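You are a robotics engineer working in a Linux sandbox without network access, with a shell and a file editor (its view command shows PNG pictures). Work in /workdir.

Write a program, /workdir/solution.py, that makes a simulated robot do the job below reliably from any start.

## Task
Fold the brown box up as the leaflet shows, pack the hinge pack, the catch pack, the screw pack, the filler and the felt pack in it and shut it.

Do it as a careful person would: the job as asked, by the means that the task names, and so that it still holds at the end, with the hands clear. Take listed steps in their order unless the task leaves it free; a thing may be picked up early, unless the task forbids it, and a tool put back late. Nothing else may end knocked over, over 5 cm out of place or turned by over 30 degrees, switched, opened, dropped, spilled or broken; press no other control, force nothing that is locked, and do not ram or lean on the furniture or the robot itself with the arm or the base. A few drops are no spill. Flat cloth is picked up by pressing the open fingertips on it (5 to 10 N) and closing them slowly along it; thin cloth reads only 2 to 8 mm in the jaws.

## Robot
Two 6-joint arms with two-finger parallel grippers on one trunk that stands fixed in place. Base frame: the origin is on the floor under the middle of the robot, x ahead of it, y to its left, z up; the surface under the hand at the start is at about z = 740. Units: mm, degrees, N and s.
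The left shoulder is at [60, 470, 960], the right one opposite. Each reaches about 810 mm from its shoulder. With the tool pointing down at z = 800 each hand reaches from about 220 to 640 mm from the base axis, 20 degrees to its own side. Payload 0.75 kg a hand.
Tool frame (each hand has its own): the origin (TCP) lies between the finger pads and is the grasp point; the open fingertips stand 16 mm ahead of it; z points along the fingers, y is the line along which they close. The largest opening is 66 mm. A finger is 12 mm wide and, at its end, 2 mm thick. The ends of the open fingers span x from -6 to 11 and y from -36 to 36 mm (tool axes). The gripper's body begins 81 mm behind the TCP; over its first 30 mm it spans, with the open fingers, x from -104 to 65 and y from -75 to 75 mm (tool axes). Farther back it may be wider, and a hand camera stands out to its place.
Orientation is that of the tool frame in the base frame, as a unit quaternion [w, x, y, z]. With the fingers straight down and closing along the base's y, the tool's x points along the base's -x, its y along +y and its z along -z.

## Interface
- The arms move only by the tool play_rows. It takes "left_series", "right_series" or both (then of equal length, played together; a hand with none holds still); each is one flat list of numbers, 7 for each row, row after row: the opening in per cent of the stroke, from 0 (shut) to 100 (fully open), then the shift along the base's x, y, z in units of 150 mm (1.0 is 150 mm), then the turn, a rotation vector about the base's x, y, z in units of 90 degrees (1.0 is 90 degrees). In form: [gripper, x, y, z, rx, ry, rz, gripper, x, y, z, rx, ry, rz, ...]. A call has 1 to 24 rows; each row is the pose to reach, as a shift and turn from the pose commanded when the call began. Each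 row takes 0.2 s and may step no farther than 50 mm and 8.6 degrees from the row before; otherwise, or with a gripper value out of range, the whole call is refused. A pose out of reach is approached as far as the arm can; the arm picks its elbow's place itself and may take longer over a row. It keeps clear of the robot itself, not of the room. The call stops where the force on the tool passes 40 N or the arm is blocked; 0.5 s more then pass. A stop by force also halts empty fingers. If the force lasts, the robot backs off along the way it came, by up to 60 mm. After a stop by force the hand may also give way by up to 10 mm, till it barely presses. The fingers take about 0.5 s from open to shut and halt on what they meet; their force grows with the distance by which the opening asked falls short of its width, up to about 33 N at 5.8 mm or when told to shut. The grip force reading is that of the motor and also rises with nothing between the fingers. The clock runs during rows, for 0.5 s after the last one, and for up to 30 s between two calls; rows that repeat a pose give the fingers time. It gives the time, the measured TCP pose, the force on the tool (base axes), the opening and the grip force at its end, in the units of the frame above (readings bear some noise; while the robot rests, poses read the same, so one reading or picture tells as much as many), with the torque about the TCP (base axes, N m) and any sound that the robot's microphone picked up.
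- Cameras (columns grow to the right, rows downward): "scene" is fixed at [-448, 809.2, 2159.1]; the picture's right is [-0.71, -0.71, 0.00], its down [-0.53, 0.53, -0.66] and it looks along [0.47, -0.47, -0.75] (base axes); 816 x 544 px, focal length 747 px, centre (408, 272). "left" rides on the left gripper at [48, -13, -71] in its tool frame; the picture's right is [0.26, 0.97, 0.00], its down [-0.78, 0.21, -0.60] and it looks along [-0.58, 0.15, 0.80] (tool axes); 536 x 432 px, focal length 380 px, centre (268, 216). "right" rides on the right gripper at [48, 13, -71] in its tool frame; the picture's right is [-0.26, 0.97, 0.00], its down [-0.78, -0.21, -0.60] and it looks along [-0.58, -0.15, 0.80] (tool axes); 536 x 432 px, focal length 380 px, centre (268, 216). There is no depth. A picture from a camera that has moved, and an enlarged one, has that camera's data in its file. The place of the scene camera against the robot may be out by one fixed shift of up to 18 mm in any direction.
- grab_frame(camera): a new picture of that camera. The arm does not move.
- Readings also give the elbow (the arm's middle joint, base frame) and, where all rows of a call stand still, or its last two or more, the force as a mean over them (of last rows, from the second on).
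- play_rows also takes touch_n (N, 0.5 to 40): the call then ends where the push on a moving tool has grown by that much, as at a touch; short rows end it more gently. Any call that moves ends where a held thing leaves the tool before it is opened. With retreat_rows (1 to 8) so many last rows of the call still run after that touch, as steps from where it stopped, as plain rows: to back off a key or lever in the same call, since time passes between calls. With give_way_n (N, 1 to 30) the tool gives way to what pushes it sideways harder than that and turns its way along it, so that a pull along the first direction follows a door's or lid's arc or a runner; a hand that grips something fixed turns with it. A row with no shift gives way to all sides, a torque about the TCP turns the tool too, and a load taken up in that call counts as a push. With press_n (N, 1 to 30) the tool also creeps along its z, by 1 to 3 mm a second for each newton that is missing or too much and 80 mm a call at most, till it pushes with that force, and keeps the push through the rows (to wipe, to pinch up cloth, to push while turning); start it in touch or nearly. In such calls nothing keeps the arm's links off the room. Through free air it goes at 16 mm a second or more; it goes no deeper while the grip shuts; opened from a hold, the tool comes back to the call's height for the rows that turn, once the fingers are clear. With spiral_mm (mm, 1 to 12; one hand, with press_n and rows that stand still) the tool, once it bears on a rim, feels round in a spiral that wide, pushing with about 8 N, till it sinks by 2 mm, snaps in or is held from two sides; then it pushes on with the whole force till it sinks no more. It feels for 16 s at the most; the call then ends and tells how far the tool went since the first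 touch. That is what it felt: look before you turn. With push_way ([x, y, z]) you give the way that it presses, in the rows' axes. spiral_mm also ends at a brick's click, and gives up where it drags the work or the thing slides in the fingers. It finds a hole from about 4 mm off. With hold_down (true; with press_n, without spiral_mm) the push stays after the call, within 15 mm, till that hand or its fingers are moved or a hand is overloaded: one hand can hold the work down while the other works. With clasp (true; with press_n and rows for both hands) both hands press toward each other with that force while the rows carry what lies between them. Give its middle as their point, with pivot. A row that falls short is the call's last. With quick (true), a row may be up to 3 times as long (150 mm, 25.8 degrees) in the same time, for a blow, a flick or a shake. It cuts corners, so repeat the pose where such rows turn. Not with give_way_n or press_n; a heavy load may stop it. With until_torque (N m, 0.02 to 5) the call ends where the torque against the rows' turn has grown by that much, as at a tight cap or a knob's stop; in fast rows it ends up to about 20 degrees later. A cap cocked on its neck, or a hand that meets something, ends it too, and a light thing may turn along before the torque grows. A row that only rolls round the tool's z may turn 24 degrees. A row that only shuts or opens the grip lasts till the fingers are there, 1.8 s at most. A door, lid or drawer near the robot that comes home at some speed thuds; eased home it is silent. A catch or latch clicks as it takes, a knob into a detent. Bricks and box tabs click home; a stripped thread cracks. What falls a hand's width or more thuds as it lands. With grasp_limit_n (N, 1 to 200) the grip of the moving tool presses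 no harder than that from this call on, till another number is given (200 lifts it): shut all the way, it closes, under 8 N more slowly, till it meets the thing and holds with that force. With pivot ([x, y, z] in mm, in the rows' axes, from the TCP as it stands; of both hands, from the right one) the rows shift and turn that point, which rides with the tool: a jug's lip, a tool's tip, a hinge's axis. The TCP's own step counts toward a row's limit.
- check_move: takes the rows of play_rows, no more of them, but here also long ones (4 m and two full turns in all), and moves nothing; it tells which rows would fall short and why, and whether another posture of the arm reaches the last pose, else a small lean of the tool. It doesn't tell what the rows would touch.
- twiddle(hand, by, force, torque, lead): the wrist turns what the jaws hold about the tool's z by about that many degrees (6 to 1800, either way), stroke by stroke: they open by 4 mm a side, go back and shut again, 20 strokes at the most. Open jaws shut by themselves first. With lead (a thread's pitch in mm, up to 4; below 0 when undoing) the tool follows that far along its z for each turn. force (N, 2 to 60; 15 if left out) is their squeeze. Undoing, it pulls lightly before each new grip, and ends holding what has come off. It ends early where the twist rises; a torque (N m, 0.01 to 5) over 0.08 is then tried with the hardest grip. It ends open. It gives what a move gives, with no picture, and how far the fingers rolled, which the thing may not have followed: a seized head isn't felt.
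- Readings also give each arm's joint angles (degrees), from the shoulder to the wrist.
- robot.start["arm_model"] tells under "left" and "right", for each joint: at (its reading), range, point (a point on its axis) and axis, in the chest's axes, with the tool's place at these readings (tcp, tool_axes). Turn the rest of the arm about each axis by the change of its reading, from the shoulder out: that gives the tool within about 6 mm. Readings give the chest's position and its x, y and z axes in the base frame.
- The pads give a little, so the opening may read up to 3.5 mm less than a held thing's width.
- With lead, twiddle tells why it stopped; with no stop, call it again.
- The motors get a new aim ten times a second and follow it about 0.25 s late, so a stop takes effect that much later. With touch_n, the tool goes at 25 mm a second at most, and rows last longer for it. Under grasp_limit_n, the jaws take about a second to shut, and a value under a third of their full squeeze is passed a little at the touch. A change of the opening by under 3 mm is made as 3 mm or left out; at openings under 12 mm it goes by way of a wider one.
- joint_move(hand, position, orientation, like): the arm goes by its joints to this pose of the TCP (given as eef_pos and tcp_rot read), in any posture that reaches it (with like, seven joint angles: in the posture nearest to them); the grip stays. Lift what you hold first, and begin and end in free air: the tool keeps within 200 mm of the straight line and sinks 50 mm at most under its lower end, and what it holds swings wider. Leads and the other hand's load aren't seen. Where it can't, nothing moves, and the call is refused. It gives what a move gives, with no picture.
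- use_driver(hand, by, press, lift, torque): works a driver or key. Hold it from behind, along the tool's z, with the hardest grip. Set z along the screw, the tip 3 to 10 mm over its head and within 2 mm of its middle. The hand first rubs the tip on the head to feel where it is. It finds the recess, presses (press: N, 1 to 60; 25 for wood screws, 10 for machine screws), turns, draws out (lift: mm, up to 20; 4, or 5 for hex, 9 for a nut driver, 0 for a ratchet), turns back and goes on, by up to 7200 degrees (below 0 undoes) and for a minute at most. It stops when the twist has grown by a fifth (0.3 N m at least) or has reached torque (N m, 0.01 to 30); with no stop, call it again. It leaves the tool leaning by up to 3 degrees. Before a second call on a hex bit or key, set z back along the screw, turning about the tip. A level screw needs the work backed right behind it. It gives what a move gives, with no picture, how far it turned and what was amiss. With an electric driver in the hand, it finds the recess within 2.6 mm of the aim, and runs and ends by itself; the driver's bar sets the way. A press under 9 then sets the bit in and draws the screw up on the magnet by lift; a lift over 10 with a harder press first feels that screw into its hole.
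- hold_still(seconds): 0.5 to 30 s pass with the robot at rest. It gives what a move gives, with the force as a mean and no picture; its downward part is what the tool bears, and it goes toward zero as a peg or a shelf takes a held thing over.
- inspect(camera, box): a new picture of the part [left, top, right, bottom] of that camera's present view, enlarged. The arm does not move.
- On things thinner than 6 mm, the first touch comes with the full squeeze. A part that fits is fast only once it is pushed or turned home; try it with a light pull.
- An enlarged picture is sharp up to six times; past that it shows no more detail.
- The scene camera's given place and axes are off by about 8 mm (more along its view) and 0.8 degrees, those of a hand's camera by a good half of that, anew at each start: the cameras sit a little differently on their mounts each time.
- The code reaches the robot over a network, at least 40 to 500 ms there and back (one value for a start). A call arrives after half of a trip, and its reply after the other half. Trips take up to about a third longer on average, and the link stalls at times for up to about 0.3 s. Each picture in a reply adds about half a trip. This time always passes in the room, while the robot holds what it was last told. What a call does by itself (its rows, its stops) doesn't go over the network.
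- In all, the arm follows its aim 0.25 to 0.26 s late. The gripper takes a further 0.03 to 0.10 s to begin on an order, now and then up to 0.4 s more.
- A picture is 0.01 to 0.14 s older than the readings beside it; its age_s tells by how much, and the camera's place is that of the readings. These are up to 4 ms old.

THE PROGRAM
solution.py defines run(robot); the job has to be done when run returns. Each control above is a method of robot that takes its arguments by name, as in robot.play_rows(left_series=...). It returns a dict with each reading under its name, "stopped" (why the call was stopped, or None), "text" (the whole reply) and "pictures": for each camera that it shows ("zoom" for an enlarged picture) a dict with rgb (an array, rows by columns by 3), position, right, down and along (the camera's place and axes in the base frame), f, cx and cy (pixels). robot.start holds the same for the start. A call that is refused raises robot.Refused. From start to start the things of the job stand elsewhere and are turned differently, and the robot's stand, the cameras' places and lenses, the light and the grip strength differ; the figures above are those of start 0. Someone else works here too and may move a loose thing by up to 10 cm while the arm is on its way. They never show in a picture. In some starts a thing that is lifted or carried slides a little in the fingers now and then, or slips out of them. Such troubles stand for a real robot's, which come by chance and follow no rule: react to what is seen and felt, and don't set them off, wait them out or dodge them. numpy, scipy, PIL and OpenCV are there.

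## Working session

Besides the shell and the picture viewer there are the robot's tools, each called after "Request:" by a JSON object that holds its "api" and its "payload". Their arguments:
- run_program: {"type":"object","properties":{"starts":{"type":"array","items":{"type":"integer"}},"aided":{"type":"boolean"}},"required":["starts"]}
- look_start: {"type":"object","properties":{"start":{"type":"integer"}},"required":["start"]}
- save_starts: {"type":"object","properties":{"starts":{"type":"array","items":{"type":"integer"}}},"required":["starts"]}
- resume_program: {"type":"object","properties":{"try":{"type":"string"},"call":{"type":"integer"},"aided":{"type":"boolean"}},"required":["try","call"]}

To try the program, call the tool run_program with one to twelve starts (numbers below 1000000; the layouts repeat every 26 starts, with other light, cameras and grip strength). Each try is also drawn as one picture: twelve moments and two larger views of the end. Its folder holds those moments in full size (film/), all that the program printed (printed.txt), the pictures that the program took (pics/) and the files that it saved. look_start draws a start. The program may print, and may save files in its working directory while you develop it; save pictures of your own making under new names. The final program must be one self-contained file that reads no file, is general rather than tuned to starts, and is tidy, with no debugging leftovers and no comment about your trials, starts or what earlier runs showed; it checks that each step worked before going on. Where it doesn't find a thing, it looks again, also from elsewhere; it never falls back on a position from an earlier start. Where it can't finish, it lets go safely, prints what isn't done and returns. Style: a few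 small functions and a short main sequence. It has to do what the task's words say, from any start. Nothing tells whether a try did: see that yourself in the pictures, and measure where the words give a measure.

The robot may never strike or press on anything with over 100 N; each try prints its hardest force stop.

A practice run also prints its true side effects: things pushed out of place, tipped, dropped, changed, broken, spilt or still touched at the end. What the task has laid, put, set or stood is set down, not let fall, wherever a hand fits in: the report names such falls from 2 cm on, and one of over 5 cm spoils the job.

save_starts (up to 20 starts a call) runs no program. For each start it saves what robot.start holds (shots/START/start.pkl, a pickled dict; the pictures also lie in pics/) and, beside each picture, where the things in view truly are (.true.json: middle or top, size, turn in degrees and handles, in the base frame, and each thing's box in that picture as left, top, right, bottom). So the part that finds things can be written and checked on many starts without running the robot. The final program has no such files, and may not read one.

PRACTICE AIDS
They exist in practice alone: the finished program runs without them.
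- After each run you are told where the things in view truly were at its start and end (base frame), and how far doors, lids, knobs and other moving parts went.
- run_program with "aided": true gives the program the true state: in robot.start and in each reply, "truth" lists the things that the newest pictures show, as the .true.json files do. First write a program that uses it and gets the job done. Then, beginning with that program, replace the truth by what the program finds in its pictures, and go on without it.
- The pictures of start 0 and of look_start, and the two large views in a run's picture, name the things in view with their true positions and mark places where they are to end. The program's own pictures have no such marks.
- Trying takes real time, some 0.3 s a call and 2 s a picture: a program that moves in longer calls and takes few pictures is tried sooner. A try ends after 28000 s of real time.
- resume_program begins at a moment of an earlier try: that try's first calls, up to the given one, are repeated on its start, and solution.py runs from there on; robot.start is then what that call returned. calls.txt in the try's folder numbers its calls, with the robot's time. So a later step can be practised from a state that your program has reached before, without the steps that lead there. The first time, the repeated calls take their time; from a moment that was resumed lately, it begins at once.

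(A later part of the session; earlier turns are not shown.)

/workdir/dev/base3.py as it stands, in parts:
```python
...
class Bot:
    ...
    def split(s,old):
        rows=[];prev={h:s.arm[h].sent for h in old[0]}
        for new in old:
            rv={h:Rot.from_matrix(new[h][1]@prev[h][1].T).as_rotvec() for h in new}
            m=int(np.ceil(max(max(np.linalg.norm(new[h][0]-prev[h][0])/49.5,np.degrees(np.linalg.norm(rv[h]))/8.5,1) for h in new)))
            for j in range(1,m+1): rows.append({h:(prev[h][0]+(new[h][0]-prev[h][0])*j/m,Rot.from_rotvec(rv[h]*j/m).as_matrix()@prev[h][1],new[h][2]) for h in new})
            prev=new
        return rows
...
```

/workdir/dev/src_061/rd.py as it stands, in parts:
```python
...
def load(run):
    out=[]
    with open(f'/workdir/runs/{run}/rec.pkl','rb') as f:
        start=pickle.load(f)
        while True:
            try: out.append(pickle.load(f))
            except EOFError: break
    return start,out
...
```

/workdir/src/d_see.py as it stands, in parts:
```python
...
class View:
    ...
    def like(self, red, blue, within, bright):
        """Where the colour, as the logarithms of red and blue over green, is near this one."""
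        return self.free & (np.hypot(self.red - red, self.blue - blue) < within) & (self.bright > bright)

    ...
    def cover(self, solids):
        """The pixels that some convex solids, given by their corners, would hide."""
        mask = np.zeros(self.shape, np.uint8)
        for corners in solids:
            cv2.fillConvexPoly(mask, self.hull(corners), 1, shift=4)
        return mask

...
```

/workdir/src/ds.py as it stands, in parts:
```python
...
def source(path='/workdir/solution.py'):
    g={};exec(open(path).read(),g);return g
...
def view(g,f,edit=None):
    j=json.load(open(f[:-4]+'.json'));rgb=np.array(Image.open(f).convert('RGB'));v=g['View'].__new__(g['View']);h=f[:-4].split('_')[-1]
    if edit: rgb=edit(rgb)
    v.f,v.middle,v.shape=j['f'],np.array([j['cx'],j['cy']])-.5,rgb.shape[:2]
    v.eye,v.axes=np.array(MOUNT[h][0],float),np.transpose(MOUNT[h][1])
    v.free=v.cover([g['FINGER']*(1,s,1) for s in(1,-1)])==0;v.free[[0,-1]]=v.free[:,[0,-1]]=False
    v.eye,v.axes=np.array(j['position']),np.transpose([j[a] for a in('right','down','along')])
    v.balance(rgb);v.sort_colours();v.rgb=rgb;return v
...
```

View /workdir/dev/a.png

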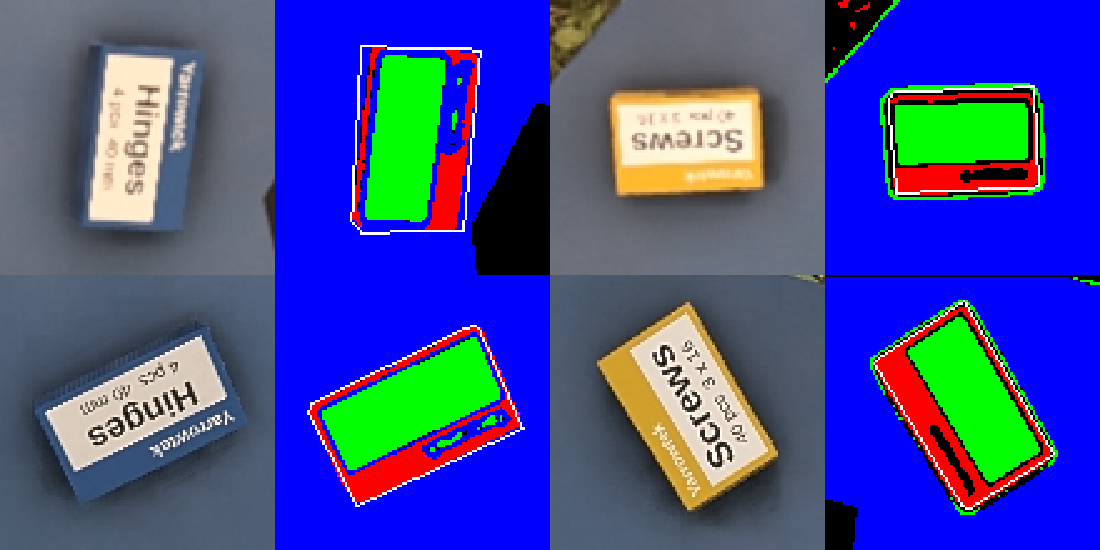

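```bash
cd /workdir && cat src/d_see.py
```

```text
# ---------------------------------------------------------------- seeing

# Colours as View.like takes them, and the hue (red less blue) at which card turns into table.
TABLE_COLOUR, CARD_COLOUR, WHITE = (-0.22, 0.22, 0.17), (0.2, -0.33, 0.2), (0, -0.05, 0.17)
BORDER = 0.12

# The corners of an open finger, in the tool's frame.
FINGER = np.array([*product((-4, 12), (30, 38), [18]), *product((-29, 32), (33, 60), [-45])])

# Postures from which a hand's camera sees the blank, spread so that each joint's offset shows.
TOUR = [(44, 25, 73, 10, 53, -20), (44, 31, 84, 13, 37, 21), (12, 7, 147, 103, 33, -8), (8, -1, 117, 51, 45, 142),
        (12, 5, 113, 34, 60, 40), (51, 44, 60, -19, 100, 97), (66, 43, 58, -37, 106, -11), (56, 2, 137, -74, 37, -18),
        (51, 39, 76, -42, 86, -103), (43, 44, 66, -32, 102, -45)]


def grow(mask, pixels):
    disc = cv2.getStructuringElement(cv2.MORPH_ELLIPSE, (2 * pixels + 1,) * 2)
    return cv2.dilate(mask.astype(np.uint8), disc) > 0


def shrink(mask, pixels):
    return ~grow(~mask, pixels)


class View:
    """A hand camera's picture, white-balanced on the blue table and sorted by colour."""

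    def __init__(self, arm, reading, picture):
        self.arm, self.q = arm, arm.joints(reading) - arm.offset
        self.f, self.middle = picture["f"], np.array([picture["cx"], picture["cy"]]) - 0.5
        self.shape = picture["rgb"].shape[:2]
        p, R = forward(arm.hand, self.q)
        self.mount = (picture["position"] - p) @ R, R.T @ np.transpose([picture[axis] for axis in CAMERA_AXES])
        self.place()
        p, R = arm.pose(reading)
        self.free = self.cover([p + (FINGER * (1, s, 1)) @ R.T for s in (1, -1)]) == 0
        self.free[[0, -1]] = self.free[:, [0, -1]] = False
        self.balance(picture["rgb"])
        self.sort_colours()

    def balance(self, rgb):
        """Split the picture into hue and brightness, and scale both so that the table always looks the same."""
        rgb = cv2.GaussianBlur(rgb.astype(np.float32), (0, 0), 0.8) + 4
        red, blue, bright = np.log(rgb[..., 0] / rgb[..., 1]), np.log(rgb[..., 2] / rgb[..., 1]), rgb.max(2)
        blueness = np.clip(blue - red, 0, 0.7) * (self.free & (bright > 55))
        usual = np.bincount(np.uint8(20 * blueness).ravel(), blueness.ravel()).argmax() / 20
        table = blueness > max(usual / 2, 0.05)
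        if table.sum() > 3000:
            red, blue = red - np.median(red[table]) - 0.21, blue - np.median(blue[table]) + 0.21
            bright = bright / np.median(bright[table]) * 140
        self.red, self.blue, self.bright = red, blue, bright

    def sort_colours(self):
        """Mark the table, the card and the card's outline, and how much each pixel speaks for card."""
        self.table, self.card = self.like(*TABLE_COLOUR, 50), shrink(self.like(*CARD_COLOUR, 50), 1)
        if self.card.sum() > 10000:
            core = self.like(np.median(self.red[self.card]), np.median(self.blue[self.card]), 0.07, 50)
            self.card &= grow(shrink(core, 1), 5)
        self.outline = grow(self.card, 1) & grow(self.table, 12)
        other = self.free & (self.bright > 35) & ~self.like(*CARD_COLOUR, 0)
        against = np.maximum(self.table, np.float32(0.6) * other)
        self.evidence = cv2.GaussianBlur(np.float32(grow(self.card, 1)) - against, (0, 0), 1)

    def like(self, red, blue, within, bright):
        """Where the colour, as the logarithms of red and blue over green, is near this one."""
        return self.free & (np.hypot(self.red - red, self.blue - blue) < within) & (self.bright > bright)

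    def place(self):
        """Work out from the arm's calibration where the camera truly was."""
        arm = self.arm
        p, R = forward(arm.hand, self.q + arm.offset)
        self.eye = p + arm.shift + R @ (self.mount[0] + arm.lens[:3])
        self.axes = R @ spin(arm.lens[3:]) @ self.mount[1]

    def on_plane(self, pixels, height):
        """Where the pixels' rays are this high over the table."""
        rays = np.c_[(pixels - self.middle) / self.f, np.ones(len(pixels))] @ self.axes.T
        return self.eye + rays * (TABLE + height - self.eye[2]) / np.minimum(rays[:, 2:], -0.01)

    def hull(self, corners):
        """The outline of a convex solid, in sixteenths of a pixel."""
        seen = (corners - self.eye) @ self.axes
        return cv2.convexHull(np.int32(16 * (self.middle + self.f * seen[:, :2] / np.maximum(seen[:, 2:], 10))))

    def cover(self, solids):
        """The pixels that some convex solids, given by their corners, would hide."""
        mask = np.zeros(self.shape, np.uint8)
        for corners in solids:
            cv2.fillConvexPoly(mask, self.hull(corners), 1, shift=4)
        return mask

    def borders(self):
        """Points, finer than pixels, where card meets table."""
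        near = grow(self.card, 4) & grow(shrink(self.table, 1), 4)
        level, points = self.red - self.blue - BORDER, []
        for step in ((0, 1), (1, 0)):
            after = np.roll(level, np.negative(step), (0, 1))
            found = np.nonzero((near & (level * after < 0))[:-1, :-1])
            points += [(np.transpose(found) + np.outer(level[found] / (level - after)[found], step))[:, ::-1]]
        return np.vstack(points)


def picture(cell, hand):
    cell.wait(0.5)
    return View(cell.arms[hand], cell.reading, cell.robot.grab_frame(camera=hand)["pictures"][hand])


def lookout(hand, x=400, y=330, height=310, heading=90, lean=-5):
    """An open hand high over its own side of the table."""
    return Way(np.array([x, -SIDE[hand] * y, TABLE + height]), tool(SIDE[hand] * heading, lean), 66, np.zeros(3))


def blank_distance():
    """A function that tells how far points of the box's frame lie outside the flat blank."""
    inside = np.zeros((4000, 2400), np.uint8)
    for panel in PANELS.values():
        cv2.fillConvexPoly(inside, np.int32(np.add(panel.outline, (300, 600)) * 64), 1, shift=4)
    inside = shrink(grow(inside, 8), 8).astype(np.uint8)
    field = (cv2.distanceTransform(1 - inside, cv2.DIST_L2, 5) - cv2.distanceTransform(inside, cv2.DIST_L2, 5)) / 4
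    field = cv2.GaussianBlur(field, (0, 0), 1.5).astype(float) + 0.12
    return lambda points: map_coordinates(field, (4 * (points[:, 1::-1] + (600, 300))).T, order=1, mode="nearest")


def fit_arms(cell, views):
    """Fit the joints' offsets and the cameras' places until all views agree on the blank; tell if they do."""
    distance, borders = blank_distance(), [view.borders()[::6] for view in views]
    spread = np.array(2 * [1.5, 1, 1, 3, 2, 3, 6, 6, 4, 3, 3, 5, 0.5, 0.5, 0.5] + [200, 200, 200])

    def seen(x, height):
        """Adopt the unknowns x, and give the borders in the box's frame as if they lay at this height."""
        x = x * spread
        for arm, part in zip(cell.arms.values(), (x[:15], x[15:30])):
            arm.offset, arm.shift, arm.lens = part[:6], part[6:9], part[9:]
        cell.centre, cell.yaw = np.array([400 + x[30], x[31], TABLE]), x[32]
        for view in views:
            view.place()
        points = np.vstack([view.on_plane(pixels, height) for view, pixels in zip(views, borders)])
        return (points - cell.centre) @ rz(cell.yaw)

    def refine(x):
        """Robust Gauss-Newton steps; give the share of the borders that end on the blank's outline."""
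        for scale in np.geomspace(30, 0.8, 20):
            low, high = seen(x, 0), seen(x, 3)
            misfit = np.minimum(distance(low), distance(high))
            points = np.where((misfit < distance(low))[:, None], high, low)
            slope = np.transpose([distance(points + step) - distance(points - step) for step in 0.5 * np.eye(3)])
            J = np.array([((seen(x + 1e-4 * step, 3) - high) * slope).sum(1) for step in np.eye(33)]) / 1e-4
            weighted = J * 0.1 / (1 + (misfit / scale) ** 2) ** 2 / max(scale / 2, 1) ** 2
            x = x - np.linalg.solve(weighted @ J.T + np.eye(33), weighted @ misfit + x)
        return np.mean(np.abs(np.minimum(distance(seen(x, 0)), distance(seen(x, 3)))) < 1.5)

    rough = seen(np.zeros(33), 3)[::8]
    guesses = [min((np.abs(distance((rough - (x, y, 0)) @ rz(yaw))).clip(0, 30).sum(), x, y, yaw)
                   for x, y in product(range(-100, 201, 20), range(-260, 261, 20))) for yaw in range(-180, 180, 10)]
    return any(refine(np.r_[np.zeros(30), guess[1:]] / spread) > 0.6 for guess in sorted(guesses)[:8])


def survey(cell):
    """Look at the flat blank from many postures of each arm, to find it and to calibrate the arms on it."""
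    for hand in SIDE:
        cell.jump(hand, lookout(hand))
    for turn in (0, 6, -6):
        views = []
        for hand in SIDE:
            for q in TOUR:
                cell.swing(hand, np.add(q, (turn, 0, 0, 0, 0, 0)))
                views.append(picture(cell, hand))
            cell.move(**{hand: [lookout(hand)]})
        if fit_arms(cell, views):
            for arm in cell.arms.values(): log('cal', arm.offset, arm.shift, arm.lens)  #dev
            return
    raise Trouble("the flat blank is not to be seen")


def climb(score, x, steps):
    """Improve x by steps along each axis, which grow finer; give the best score and x."""
    best, steps = (score(x), tuple(x)), np.diag(np.array(steps, float))
    while steps[0, 0] > 0.2:
        better = max((score(best[1] + step), tuple(best[1] + step)) for step in [*steps, *-steps])
        best, steps = (better, steps) if better[0] > best[0] else (best, steps / 2)
    return best


def fit_box(cell, views, creases):
    """Fit the box's place and these creases to the views; give the share of its outline left unexplained."""
    def covers(solids, pose):
        solids = [corners @ rz(pose[2]).T + (*pose[:2], TABLE) for corners in solids]
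        return [(view, view.cover(solids)) for view in views]

    def score(solids, pose):
        return sum(cv2.mean(view.evidence * cover)[0] * cover.size for view, cover in covers(solids, pose))

    def fit(first_step):
        pose, angles = (*cell.centre[:2], cell.yaw), dict(cell.angles)
        for step, span in ((first_step, 190), (4, 8), (1, 0)):
            solids = list(box_solids(angles))
            best, pose = climb(lambda pose: score(solids, pose), pose, (step, step, step / 4))
            for name in creases:
                changes = np.arange(-span, span + 1, 10 if span > 8 else 2)
                options = np.unique(np.clip(angles[name] + changes, -50 if "ear" in name else 0, 104))
                angles[name] = max(options, key=lambda a: score(box_solids({**angles, name: a}), pose)
                                   - 60 * np.tanh(abs(a - cell.angles[name]) / 15))
        return best, pose, angles

    _, pose, cell.angles = max(fit(0), fit(32), key=lambda result: result[0])
    cell.centre, cell.yaw = np.array([*pose[:2], TABLE]), pose[2]
    fitted = covers(box_solids(cell.angles), pose)
    wrong = sum(np.where(cover, view.table, view.outline).sum() for view, cover in fitted)
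    return (wrong + 1) / (sum(view.outline.sum() for view in views) + 1)


def in_shade(cell, ear):
    """An ear that is folded in has no outline of its own, but shows as a dark patch on the base."""
    solids = dict(zip(PANELS, box_solids({**cell.angles, ear: 88})))
    patch, base = (np.concatenate([view.bright[shrink(view.cover([cell.place(solids[name])]) > 0, 2) & view.free]
                                   for view in cell.views]) for name in (ear, "base"))
    return min(patch.size, base.size) > 50 and np.median(patch) < 0.74 * np.median(base)


def withdraw(cell, **where):
    """Both hands go up and back to their lookouts."""
    raised = {hand: Way(np.r_[arm.aim.p[:2], max(arm.aim.p[2], TABLE + 130)]) for hand, arm in cell.arms.items()}
    cell.move(45, **{hand: [raised[hand], lookout(hand, **where)] for hand in SIDE})


def look(cell, expected):
    """See where the box is and how the limbs worked on stand; what is hidden is taken to be as expected."""
    centre, yaw, angles = cell.centre, cell.yaw, {**cell.angles, **expected}
    creases = [name for name in PANELS if limb(name) in map(limb, expected)]
    for where in ({}, {"y": 260, "lean": -15}, {"x": 330, "y": 300, "heading": 60, "lean": -10}):
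        withdraw(cell, **where)
        cell.centre, cell.yaw, cell.angles = centre, yaw, dict(angles)
        cell.views = [picture(cell, hand) for hand in SIDE]
        unexplained = fit_box(cell, cell.views, creases)
        cell.angles.update({name: 88 for name in expected if "ear" in name and in_shade(cell, name)})
        seen(cell, unexplained)  #dev
        if unexplained < 0.3:
            return
    raise Trouble("the box is not to be made out")


def fit_pack(view, name):
    """How well a pack's shape and colours fit into a view at best, from 0 to 1, and its x, y and yaw there."""
    def score(pose):
        return (evidence * view.cover([pack_solid(name, *pose)])).sum()

    own, white = view.like(*PACKS[name].colour, 35), view.like(*WHITE, 60)
    body = shrink(grow(own | white, 4), 4)
    ground = (view.table | grow(view.card, 1)) & ~body
    evidence = cv2.GaussianBlur(np.float32(body) - ground, (0, 0), 1)
    labels = grow(shrink(white & (view.bright > 120), 2), 10)
    _, _, stats, middles = cv2.connectedComponentsWithStats(np.uint8(grow(own & labels, 2)))
    best = 0, (0, 0, 0)
    for k in np.argsort(-stats[1:, cv2.CC_STAT_AREA])[:6] + 1:
        seed = view.on_plane(middles[[k]], 18)[0]
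        if np.linalg.norm(seed - view.eye) < 650:
            pose = max(climb(score, (*seed[:2], yaw), (8, 8, 20)) for yaw in (0, 60, 120))[1]
            solid = pack_solid(name, *pose)
            inside, area = view.free & (view.cover([solid]) > 0), cv2.contourArea(view.hull(solid)) / 256
            around = grow(inside, int(np.sqrt(area) / 8) + 1) & view.free & ~inside
            if own[inside].sum() > 0.03 * area and white[inside].sum() > 0.15 * area:
                fit = (inside & ~ground).sum() / (max(area, inside.sum()) + (around & ~ground).sum())
                best = max(best, (fit, pose))
    return best


def spot_packs(view):
    """The packs that a view shows; where two fit in one place, the better counts."""
    fits = {name: fit_pack(view, name) for name in PACKS}
    return {name: np.array(pose) for name, (fit, pose) in fits.items() if fit > 0.81 and not any(
        rival > fit and np.hypot(*np.subtract(pose, place)[:2]) < 25 for rival, place in fits.values())}
```

```bash
cd /workdir && cat src/h_packs.py && cat src/ds.py && cat src/ds1.py && cat src/ds4.py && cat src/final.sh
```

```text
# ---------------------------------------------------------------- the things to pack

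# Lookouts (x, y, height, heading, lean) that together show each hand's side of the table.
SCANS = [(380, 340, 330, 0, -20), (300, 340, 330, 60, -20), (460, 520, 330, 60, -20), (340, 280, 330, 0, -20),
         (380, 460, 330, 0, -20), (470, 400, 300, 0, 0), (400, 190, 260, 90, -15)]


def grip(pose, R, height=0, gap=None):
    """The fingertips beside a thing, or this high over that place."""
    return Way(np.array([*pose[:2], TABLE + 7 + height]) - R @ TIP, R, gap, np.zeros(3))


def hover(pose, R):
    """From here the hand's camera sees the place to grip."""
    return Way(grip(pose, R).p + R @ (44, 0, -110), R, 66, np.zeros(3))


def hand_for(pose):
    return "left" if pose[1] > 0 else "right"


def in_reach(hand, way):
    """Whether a pose lies well within an arm's reach, with its wrist bent."""
    q = inverse(hand, way.p, way.R, (0, 0, 90, 0, 70, 0))
    return q is not None and q[2] > 40 and q[4] > 14 and (np.abs(q - LIMITS.T) > 5).all()


def way_to_grip(name, pose):
    """The lean and orientation of the best grip on a pack, if any; far off or by the leaflet the hand leans."""
    hand, wanted = hand_for(pose), 30 if pose[0] > 530 and abs(pose[1]) < 400 else 0
    headings = range(0, 360, 15) if name == "filler" else (pose[2], pose[2] + 180)
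    options = []
    for heading, askew, lean, tilt in product(headings, (0, -12, 12, -24, 24), (0, 15, 25, 35), (0, -8, 8)):
        twist = abs(wrap(heading - SIDE[hand] * (30 - wanted)))
        options.append((abs(lean - wanted) + 2 * abs(askew) + 3 * abs(tilt) + twist / 10, heading + askew, lean, tilt))
    for _, heading, lean, tilt in sorted(options):
        R = rz(heading) @ spin([tilt, 0, 0]) @ tool(0, lean)
        if in_reach(hand, grip(pose, R)) and in_reach(hand, hover(pose, R)):
            return lean, R
    return None, None


def scan(cell, names):
    """Look over the table from one place after another until these packs have been seen."""
    missing = set(names)
    for where in SCANS:
        cell.move(45, **{hand: [lookout(hand, *where)] for hand in SIDE})
        for view in [picture(cell, hand) for hand in SIDE]:
            for name, pose in spot_packs(view).items():
                if name in missing:
                    cell.packs[name] = pose
                    missing.remove(name)
                    seen_pack(cell, name)  #dev
        if not missing:
            return
    raise Trouble("not to be found: " + ", ".join(sorted(missing)))


def draw_near(cell, hand, pose):
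    """Press on a pack that lies too far off for a grip, and draw it toward the shoulder."""
    def over(back, height):
        """Shut fingers that lean outward no more than they must."""
        ways = [grip(pose[:2] - back * outward, tool(heading, lean), height, 0) for lean in range(15, 50, 2)]
        return next((way for way in ways if in_reach(hand, way)), ways[-1])._replace(force=None)

    outward = unit(pose[:2] - shoulder(hand)[:2])
    heading = np.degrees(np.arctan2(outward[1], outward[0]))
    cell.move(free=True, **{hand: [over(100, 110), over(9, 34)]})
    for back in (9, 15, 32, 56, 80):
        cell.move(8, **{hand: [over(back, 16)]})
        cell.bear(11, hand)
        say(cell, hand, 'drawn')  #dev
    cell.rise(100, hand)


def close_in(cell, name):
    """Hover over a pack until it is seen to lie where it was thought to; give the hand, its lean and orientation."""
    for _ in range(6):
        pose = cell.packs[name]
        hand, (lean, R) = hand_for(pose), way_to_grip(name, pose)
        if R is None:
            draw_near(cell, hand, pose)
            scan(cell, [name])
            continue
        cell.move(40, **{hand: [hover(pose, R)]})
        found = spot_packs(picture(cell, hand))
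        if name in found:
            cell.packs[name] = found[name]
            seen_pack(cell, name)  #dev
        else:
            scan(cell, [name])
        now = cell.packs[name]
        if np.linalg.norm(now[:2] - pose[:2]) < 12 and (name == "filler" or abs(wrap(now[2] - pose[2], 180)) < 6):
            return hand, lean, R
    raise Trouble(f"the {name} does not lie still")


def carry(cell, hand, name, R, goal, goal_R, height):
    """Pick a pack up and set it down elsewhere."""
    pose, width = cell.packs[name], PACKS[name].size[1]
    cell.move(free=True, **{hand: [hover(pose, R), grip(pose, R, 40), grip(pose, R, 22)]})
    cell.settle(hand, within=1.5)
    cell.move(10, free=True, **{hand: [grip(pose, R)]})
    for step, ways in ((24, [Way(gap=0)] * 5), (15, [grip(pose, R, height)]), (24, [grip(goal, goal_R, height)]),
                       (15, [grip(goal, goal_R, 26)]), (8, [grip(goal, goal_R, goal[2] - 1.5)])):
        cell.move(step, free=step > 8, limit=18, **{hand: ways})
        say(cell, hand, 'carry ' + name, truth=False)  #dev
        check_grip(cell, hand, width - 7, width + 4, "the " + name)
    cell.move(limit=200, **{hand: [Way(gap=width + 7)] * 4})
    cell.rise(75, hand)
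    cell.packs[name] = np.array([*goal[:2], rotvec(goal_R @ R.T)[2] + pose[2]])


def handy(name, pose):
    """Whether a pack lies clear of the folding and can be gripped from straight above."""
    return (pose[1] > 340 or pose[1] < -452) and np.linalg.norm(pose[:2] - shoulder(hand_for(pose))[:2]) < 560


def set_aside(cell, name):
    """Move a pack to a free place on its own side of the table."""
    def merit(spot):
        return min(np.linalg.norm(others - spot, axis=1).min(), 95) - abs(spot[0] - 450) / 50 - abs(spot[1]) / 20

    hand, lean, R = close_in(cell, name)
    others = np.array([pose[:2] for other, pose in cell.packs.items() if other != name])
    last_x, rows = (560, (380, 410)) if hand == "left" else (600, (-480, -510))
    spots = product(range(345, last_x + 1, 5), rows)
    carry(cell, hand, name, R, (*max(spots, key=merit), 0), tool(80 * SIDE[hand], lean), 34)


def contents(cell):
    """How many pixels of the last look show something other than card inside the tray."""
    if FAKE: return 1000 * sum(np.abs(pose[:2] - cell.centre[:2]).max() < 80 for pose in cell.packs.values())  #dev
    tray = cell.place(list(product((-90, 90), (-90, 90), (3, 23))))
    return sum(np.count_nonzero(view.cover([tray]) & view.free & (view.bright > 70) & ~grow(view.card, 2))
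               for view in cell.views)


def pack(cell, name):
    """Set a pack down on its spot in the tray."""
    hand, lean, R = close_in(cell, name)
    x, y, heading = PACKS[name].spot
    goal = cell.place((x, -SIDE[hand] * y, 3)) - TABLE * UP
    carry(cell, hand, name, R, goal, tool(cell.yaw + SIDE[hand] * heading, lean), 66)
"""Pack pictures of earlier runs as stand-alone views (uncalibrated camera place), for offline tests."""
import sys,glob,json,pickle,numpy as np,cv2
from PIL import Image
from multiprocessing import Pool
def source(path='/workdir/solution.py'):
    g={};exec(open(path).read(),g);return g
MOUNT={'left':([48,-13,-71],[[.26,.97,0],[-.78,.21,-.6],[-.58,.15,.8]]),'right':([48,13,-71],[[-.26,.97,0],[-.78,-.21,-.6],[-.58,-.15,.8]])}
def view(g,f,edit=None):
    j=json.load(open(f[:-4]+'.json'));rgb=np.array(Image.open(f).convert('RGB'));v=g['View'].__new__(g['View']);h=f[:-4].split('_')[-1]
    if edit: rgb=edit(rgb)
    v.f,v.middle,v.shape=j['f'],np.array([j['cx'],j['cy']])-.5,rgb.shape[:2]
    v.eye,v.axes=np.array(MOUNT[h][0],float),np.transpose(MOUNT[h][1])
    v.free=v.cover([g['FINGER']*(1,s,1) for s in(1,-1)])==0;v.free[[0,-1]]=v.free[:,[0,-1]]=False
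    v.eye,v.axes=np.array(j['position']),np.transpose([j[a] for a in('right','down','along')])
    v.balance(rgb);v.sort_colours();v.rgb=rgb;return v
def files():
    """scan and hover pictures: not the tour, not the box lookouts"""
    out=[]
    for d in sorted(glob.glob('/workdir/runs/0[56][0-9]_start*')):
        if d.split('/')[-1][:3] not in('055','058','060','061','062','063'): continue
        F=sorted(glob.glob(d+'/pics/*_left.png')+glob.glob(d+'/pics/*_right.png'),key=lambda f:int(f.split('/')[-1].split('_')[0]))
        for f in F[22:]:
            j=json.load(open(f[:-4]+'.json'))
            if abs(j['along'][1])<.42 or j['position'][2]<1030 or abs(j['position'][1])>420: out.append(f)
    return out
from ds import *
g=source('/workdir/dev/solution_062.py')
def one(f):
    v=view(g,f);out=[]
    for n in g['PACKS']:
        fit,pose=g['fit_pack'](v,n)
        if fit>0.5:
            ins=(v.cover([g['pack_solid'](n,*pose)])>0)&v.free;ring=g['grow'](ins,30)&~g['grow'](ins,8)&v.free&~g['grow'](v.card,3)&(v.bright>60)
            lab=ins&v.like(*g['WHITE'],60);lab&=v.bright>=np.percentile(v.bright[lab],40);d=v.blue-v.red
            if ring.sum()>200: out.append((f,n,fit,pose,np.median(d[lab]),np.median(v.bright[lab]),np.median(d[ring]),np.median(v.bright[ring])))
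    return out
if __name__=='__main__':
    F=files();print(len(F))
    with Pool(2) as p: R=sum(p.map(one,F,8),[])
    pickle.dump(R,open('/workdir/dev/ds1.pkl','wb'))
    A=np.array([r[4:] for r in R if r[2]>.81]);np.set_printoptions(suppress=True,precision=2);print(len(A))
    print(np.percentile(A,[0,1,5,50,95,99,100],axis=0).T)
from ds import *
g=source();R=pickle.load(open('/workdir/dev/ds1.pkl','rb'));np.set_printoptions(suppress=True,precision=2)
best={}
for f,n,fit,*_ in R:
    k=(f.split('/')[3],n);best[k]=max(best.get(k,0),fit)
for n in g['PACKS']: print(n,'all',np.percentile([r[2] for r in R if r[1]==n and r[2]>.7],[5,25,50,95]),'best per start',np.percentile([v for k,v in best.items() if k[1]==n],[0,5,50]))
rows=[]
for f in('/workdir/runs/063_start193/pics/093_left.png',sorted(glob.glob('/workdir/runs/061_start115/pics/*_left.png'))[11]):
    v=view(g,f);ims=[]
    for n in('hinge pack','screw pack'):
        fit,pose=g['fit_pack'](v,n);ins=v.cover([g['pack_solid'](n,*pose)]);ys,xs=np.nonzero(ins);y,x=int(ys.mean()),int(xs.mean());s=np.s_[max(y-55,0):max(y-55,0)+110,x-55:x+55]
        own,white=v.like(*g['PACKS'][n].colour,35),v.like(*g['WHITE'],60);m=np.dstack([own,white,v.table]).astype(np.uint8)*255
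        cv2.drawContours(m,cv2.findContours(ins,cv2.RETR_EXTERNAL,cv2.CHAIN_APPROX_NONE)[0],-1,(255,255,255),1);ims+=[v.rgb[s],m[s]]
        k=(ins>0)&(v.bright>35)&(np.abs(v.blue-v.red)>.55);print(n,round(fit,2),np.median(v.red[k]).round(2),np.median(v.blue[k]).round(2),'label',np.median(v.red[(ins>0)&(v.bright>190)&~k]).round(2),np.median(v.blue[(ins>0)&(v.bright>190)&~k]).round(2))
    rows.append(np.hstack(ims))
Image.fromarray(np.vstack(rows)).resize((1100,550),0).save('/workdir/dev/a.png')
#!/bin/bash
# final.sh : the delivered program, without the development lines
cd /workdir/src
python3 - <<'PY'
parts=[''.join(l for l in open(f+'.py') if not l.rstrip().endswith('#dev')).strip('\n') for f in 'a_geo b_box c_cell d_see e_moves f_tray g_lid h_packs i_main'.split()]
open('../solution.py','w').write('\n\n\n'.join(parts)+'\n')
PY
```

```bash
cd /workdir && grep -n -B2 -A12 "^PACKS" src/b_box.py && cat src/i_main.py && ls runs/063_start193/pics | head -80 && cat runs/063_start193/printed.txt
```

```text
70-# A pack's size, its colour (as View.like takes it) and its spot in the box (x, y, the hand's heading).
71-Pack = namedtuple("Pack", "size colour spot")
72:PACKS = {
73-    "hinge pack": Pack((78, 46, 20), (-0.46, 0.41, 0.14), (44, 41, 0)),
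74-    "catch pack": Pack((70, 44, 20), (0.9, -0.05, 0.5), (52, 38, 90)),
75-    "screw pack": Pack((60, 40, 20), (0.2, -1.1, 0.5), (-48, 45, 0)),
76-    "filler": Pack((50, 50, 20), (-0.33, -0.15, 0.16), (-4, 46, 0)),
77-    "felt pack": Pack((56, 36, 18), (-0.5, -0.25, 0.24), (-56, 12, 90)),
78-}
79-
80-
81-def pack_solid(name, x, y, yaw):
82-    """The corners of a pack on the table. Of the round filler, whose side mirrors the table, only the top counts."""
83-    corners = np.array(list(product((-0.5, 0.5), (-0.5, 0.5), (0, 1))))
84-    if name == "filler":
# ---------------------------------------------------------------- the job

def let_go(cell):
    """Open the fingers and lift both hands away from wherever they are."""
    for wider, height in ((14, 0), (14, 12), (66, 6), (66, 90)):
        for arm in cell.arms.values():
            arm.take_over(cell.reading)
        ways = {hand: [Way(arm.aim.p + height * UP, gap=min(cell.opening(hand) + wider, 66)), Way()]
                for hand, arm in cell.arms.items()}
        with suppress(Trouble):
            cell.move(12, limit=200, **ways)
    with suppress(Trouble):
        withdraw(cell)
    for hand in SIDE:
        cell.jump(hand, lookout(hand))


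def try_to(cell, what, action, *arguments):
    """Do a step and tell whether it ran through; where it does not, let go."""
    log(REC.i, 'STEP', what)  #dev
    try:
        action(cell, *arguments)
        return True
    except (Trouble, cell.robot.Refused) as trouble:
        print(f"While trying to {what}: {trouble}")
        log(REC.i, 'TROUBLE', what, trouble)  #dev
        let_go(cell)
        return False


def bring(cell, x, y):
    """Move the box until it is seen to stand square at this place."""
    for slack in (1, 1, 1, 1, 1.2, 1.4, 1.6, 1.8, 2, 2.3, 2.6):
        if (np.abs([*cell.centre[:2] - (x, y), cell.yaw]) < np.multiply(slack, (5, 12, 3))).all():
            return
        try_to(cell, "move the box", drag if cell.is_tray() else slide, x, y)
        look(cell, {})
    raise Trouble("could not move the box")


def places(y, *xs):
    """Places of the box for one try after another, as a pad that slips in one posture may bite in the next."""
    return [(xs[k // 2 % len(xs)], y) for k in range(8)]


def fold(cell, what, tries, expected, least, action, *arguments):
    """Try a fold once for each place of the box (None: as it lies), until its creases are seen to sum to least."""
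    for place in tries:
        if place:
            bring(cell, *place)
        worked = try_to(cell, what, action, *arguments)
        look(cell, expected if worked else {name: cell.angles[name] for name in expected})
        if worked and sum(cell.angles[name] for name in expected) >= least:
            return
    raise Trouble(f"could not {what}")


def make_room(cell):
    """Find the packs, and move those aside that would be in the way of the folding."""
    scan(cell, PACKS)
    for name in sorted(PACKS, key=lambda name: cell.packs[name][0]):
        what = f"move the {name} aside"
        if not handy(name, cell.packs[name]) and not any(try_to(cell, what, set_aside, name) for _ in range(4)):
            raise Trouble(f"could not {what}")
    look(cell, {})


def fold_tray(cell):
    fold(cell, "fold the far side", places(-5, 406, 398), {("side", 1): 88}, 78, fold_side, 1)
    fold(cell, "fold the near side", places(-5, 414, 427, 406), {("side", -1): 88}, 78, fold_side, -1)
    for s, t in ((1, -1), (-1, -1), (-1, 1), (1, 1)):
        fold(cell, "fold an ear", [(413, -5)] * 5, {("ear", s, t): 88}, 55, fold_ear, s, t)
    rolled = {"front": 90, "top": 90, "inner": 90}
    fold(cell, "roll the front wall", [(413, -5)] * 5, rolled, 200, fold_front)
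    fold(cell, "press the rim flat", [None] * 2, rolled, 200, press_rim)


def fold_lid(cell):
    fold(cell, "raise the lid", [(400, 10)] * 4, {"back": 0, "lid": 0}, 0, raise_lid)
    fold(cell, "fold the near wing", places(145, 404, 417, 395), {("wing", -1): 98}, 84, fold_wing, -1)
    fold(cell, "fold the far wing", places(145, 398, 403), {("wing", 1): 98}, 84, fold_wing, 1)
    fold(cell, "fold the flap", places(145, 398, 408), {"flap": 63}, 52, fold_flap)


def pack_the_box(cell):
    bring(cell, 390, 0)
    for name in PACKS:
        before = contents(cell)
        for _ in range(4):
            try_to(cell, f"pack the {name}", pack, name)
            look(cell, {})
            log('contents', contents(cell) - before)  #dev
            if contents(cell) > before + 500:
                break
        else:
            raise Trouble(f"could not pack the {name}")


def shut_the_box(cell):
    closed = {"back": 90, "lid": 90, "flap": 90}
    fold(cell, "shut the box", [(390, 0)] + [None] * 3, closed, 262, shut)
    fold(cell, "press the rim flat again", [None] * 2, closed, 262, press_rim)


def run(robot):
    robot = Rec(robot, *RESUME)  #dev
    cell = Cell(robot)
    stages = [make_room, fold_tray, fold_lid, pack_the_box, shut_the_box]
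    try:
        survey(cell)
        if abs(wrap(cell.yaw)) > 90:
            cell = Cell(Mirror(robot, cell.reading))
            survey(cell)
        while stages:
            stages[0](cell)
            stages.pop(0)
    except (Trouble, robot.Refused) as trouble:
        with suppress(Trouble, robot.Refused):
            let_go(cell)
        print(f"Stopped: {trouble}. Not done: " + ", ".join(stage.__name__.replace("_", " ") for stage in stages))
        log('STOPPED', trouble)  #dev
000_left.json
000_left.png
000_right.json
000_right.png
000_scene.json
000_scene.png
006_left.json
006_left.png
010_left.json
010_left.png
014_left.json
014_left.png
018_left.json
018_left.png
022_left.json
022_left.png
026_left.json
026_left.png
030_left.json
030_left.png
034_left.json
034_left.png
038_left.json
038_left.png
042_left.json
042_left.png
047_right.json
047_right.png
051_right.json
051_right.png
055_right.json
055_right.png
059_right.json
059_right.png
063_right.json
063_right.png
067_right.json
067_right.png
071_right.json
071_right.png
075_right.json
075_right.png
078_right.json
078_right.png
082_right.json
082_right.png
087_left.json
087_left.png
089_right.json
089_right.png
093_left.json
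093_left.png
095_right.json
095_right.png
098_left.json
098_left.png
101_right.json
101_right.png
104_left.json
104_left.png
107_right.json
107_right.png
110_left.json
110_left.png
112_right.json
112_right.png
116_left.json
116_left.png
118_right.json
118_right.png
121_left.json
121_left.png
124_right.json
124_right.png
Stopped: not to be found: hinge pack, screw pack. Not done: make room, fold tray, fold lid, pack the box, shut the box
```

```bash
cd /workdir/src && cat > ds5.py <<'EOF'
from ds import *
g=source();R=pickle.load(open('/workdir/dev/ds1.pkl','rb'));np.set_printoptions(suppress=True,precision=2,linewidth=200)
import collections
by=collections.defaultdict(list)
for r in R:
    if r[2]>.85 or ('start193' in r[0] and r[2]>.7): by[(r[0].split('/')[3],r[0][-9:-4].strip('_'),r[1])].append(r)
def one(k):
    out=[]
    for f,n,fit,pose,*_ in by[k][:2]:
        v=view(g,f);ins=(v.cover([g['pack_solid'](n,*pose)])>0)&v.free
        lab=ins&v.like(*g['WHITE'],60);lab&=v.bright>=np.percentile(v.bright[lab],40)
        own=ins&v.like(*g['PACKS'][n].colour[:2],g['PACKS'][n].colour[2]+.05,35)
        ring=g['grow'](ins,30)&~g['grow'](ins,8)&v.free&~g['grow'](v.card,3)&(v.bright>60)&v.table
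        d=np.hypot(v.red[ring]-np.median(v.red[ring]),v.blue[ring]-np.median(v.blue[ring]))
        out.append((k,[np.median(x[m]) for m in(lab,own,ring) for x in(v.red,v.blue,v.bright)]+[np.percentile(d,90)]))
    return out
if __name__=='__main__':
    with Pool(2) as p: O=sum(p.map(one,list(by),4),[])
    for n in g['PACKS']:
        A=np.array([o[1] for o in O if o[0][2]==n]);print(n,len(A),'label r b v | own r b v | table r b v spread');print(np.percentile(A,[0,5,50,95,100],axis=0))
EOF
time python3 ds5.py
```

```text
hinge pack 139 label r b v | own r b v | table r b v spread
[[ -0.08  -0.07 215.7   -0.48   0.36  93.45  -0.23   0.2  110.92   0.02]
 [ -0.04  -0.06 225.93  -0.46   0.37 106.73  -0.22   0.21 116.64   0.02]
 [  0.01  -0.05 256.14  -0.41   0.39 146.86  -0.21   0.21 131.74   0.03]
 [  0.02  -0.02 284.89  -0.37   0.42 154.98  -0.2    0.22 144.25   0.03]
 [  0.02   0.04 311.3   -0.35   0.43 159.35  -0.2    0.22 146.96   0.04]]
catch pack 140 label r b v | own r b v | table r b v spread
[[ -0.09  -0.07 203.16   0.64  -0.08  95.31  -0.21   0.2  113.21   0.02]
 [ -0.04  -0.06 232.95   0.71  -0.08 129.69  -0.21   0.2  124.03   0.02]
 [  0.    -0.04 260.84   0.84  -0.05 181.65  -0.2    0.21 132.43   0.03]
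 [  0.02   0.   291.75   0.96  -0.01 210.67  -0.19   0.22 140.46   0.04]
 [  0.03   0.04 324.07   0.97   0.   236.59  -0.19   0.22 144.82   0.04]]
screw pack 139 label r b v | own r b v | table r b v spread
[[ -0.1   -0.08 129.9   -0.    -1.15  92.9   -0.21   0.19 111.43   0.02]
 [ -0.02  -0.06 223.5    0.18  -1.11 144.62  -0.21   0.19 124.95   0.02]
 [  0.01  -0.05 251.9    0.2   -0.97 220.68  -0.2    0.2  133.45   0.03]
 [  0.02  -0.02 279.09   0.22  -0.8  249.98  -0.19   0.21 143.61   0.04]
 [  0.03   0.02 301.05   0.23  -0.64 277.27  -0.19   0.21 150.67   0.04]]
filler 142 label r b v | own r b v | table r b v spread
[[ -0.08  -0.09 207.04  -0.41  -0.22  78.73  -0.23   0.19 108.95   0.02]
 [ -0.01  -0.08 213.37  -0.34  -0.18  81.62  -0.22   0.2  121.09   0.02]
 [  0.01  -0.07 242.54  -0.25  -0.15  88.55  -0.21   0.21 131.24   0.03]
 [  0.02  -0.05 279.72  -0.21  -0.14  99.62  -0.2    0.22 139.64   0.04]
 [  0.04  -0.03 333.9   -0.2   -0.09 140.16  -0.19   0.22 145.37   0.05]]
felt pack 140 label r b v | own r b v | table r b v spread
[[ -0.08  -0.06 219.75  -0.52  -0.29  65.07  -0.22   0.19 120.52   0.02]
 [ -0.03  -0.06 233.82  -0.51  -0.29  78.92  -0.22   0.2  125.21   0.02]
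 [  0.    -0.05 257.57  -0.42  -0.24 125.9   -0.21   0.21 132.99   0.03]
 [  0.01  -0.03 294.93  -0.37  -0.22 140.28  -0.2    0.21 143.6    0.03]
 [  0.02  -0.   302.89  -0.34  -0.2  145.68  -0.2    0.22 147.92   0.04]]
real	0m45.513s
user	1m24.210s
sys	0m4.330s
```

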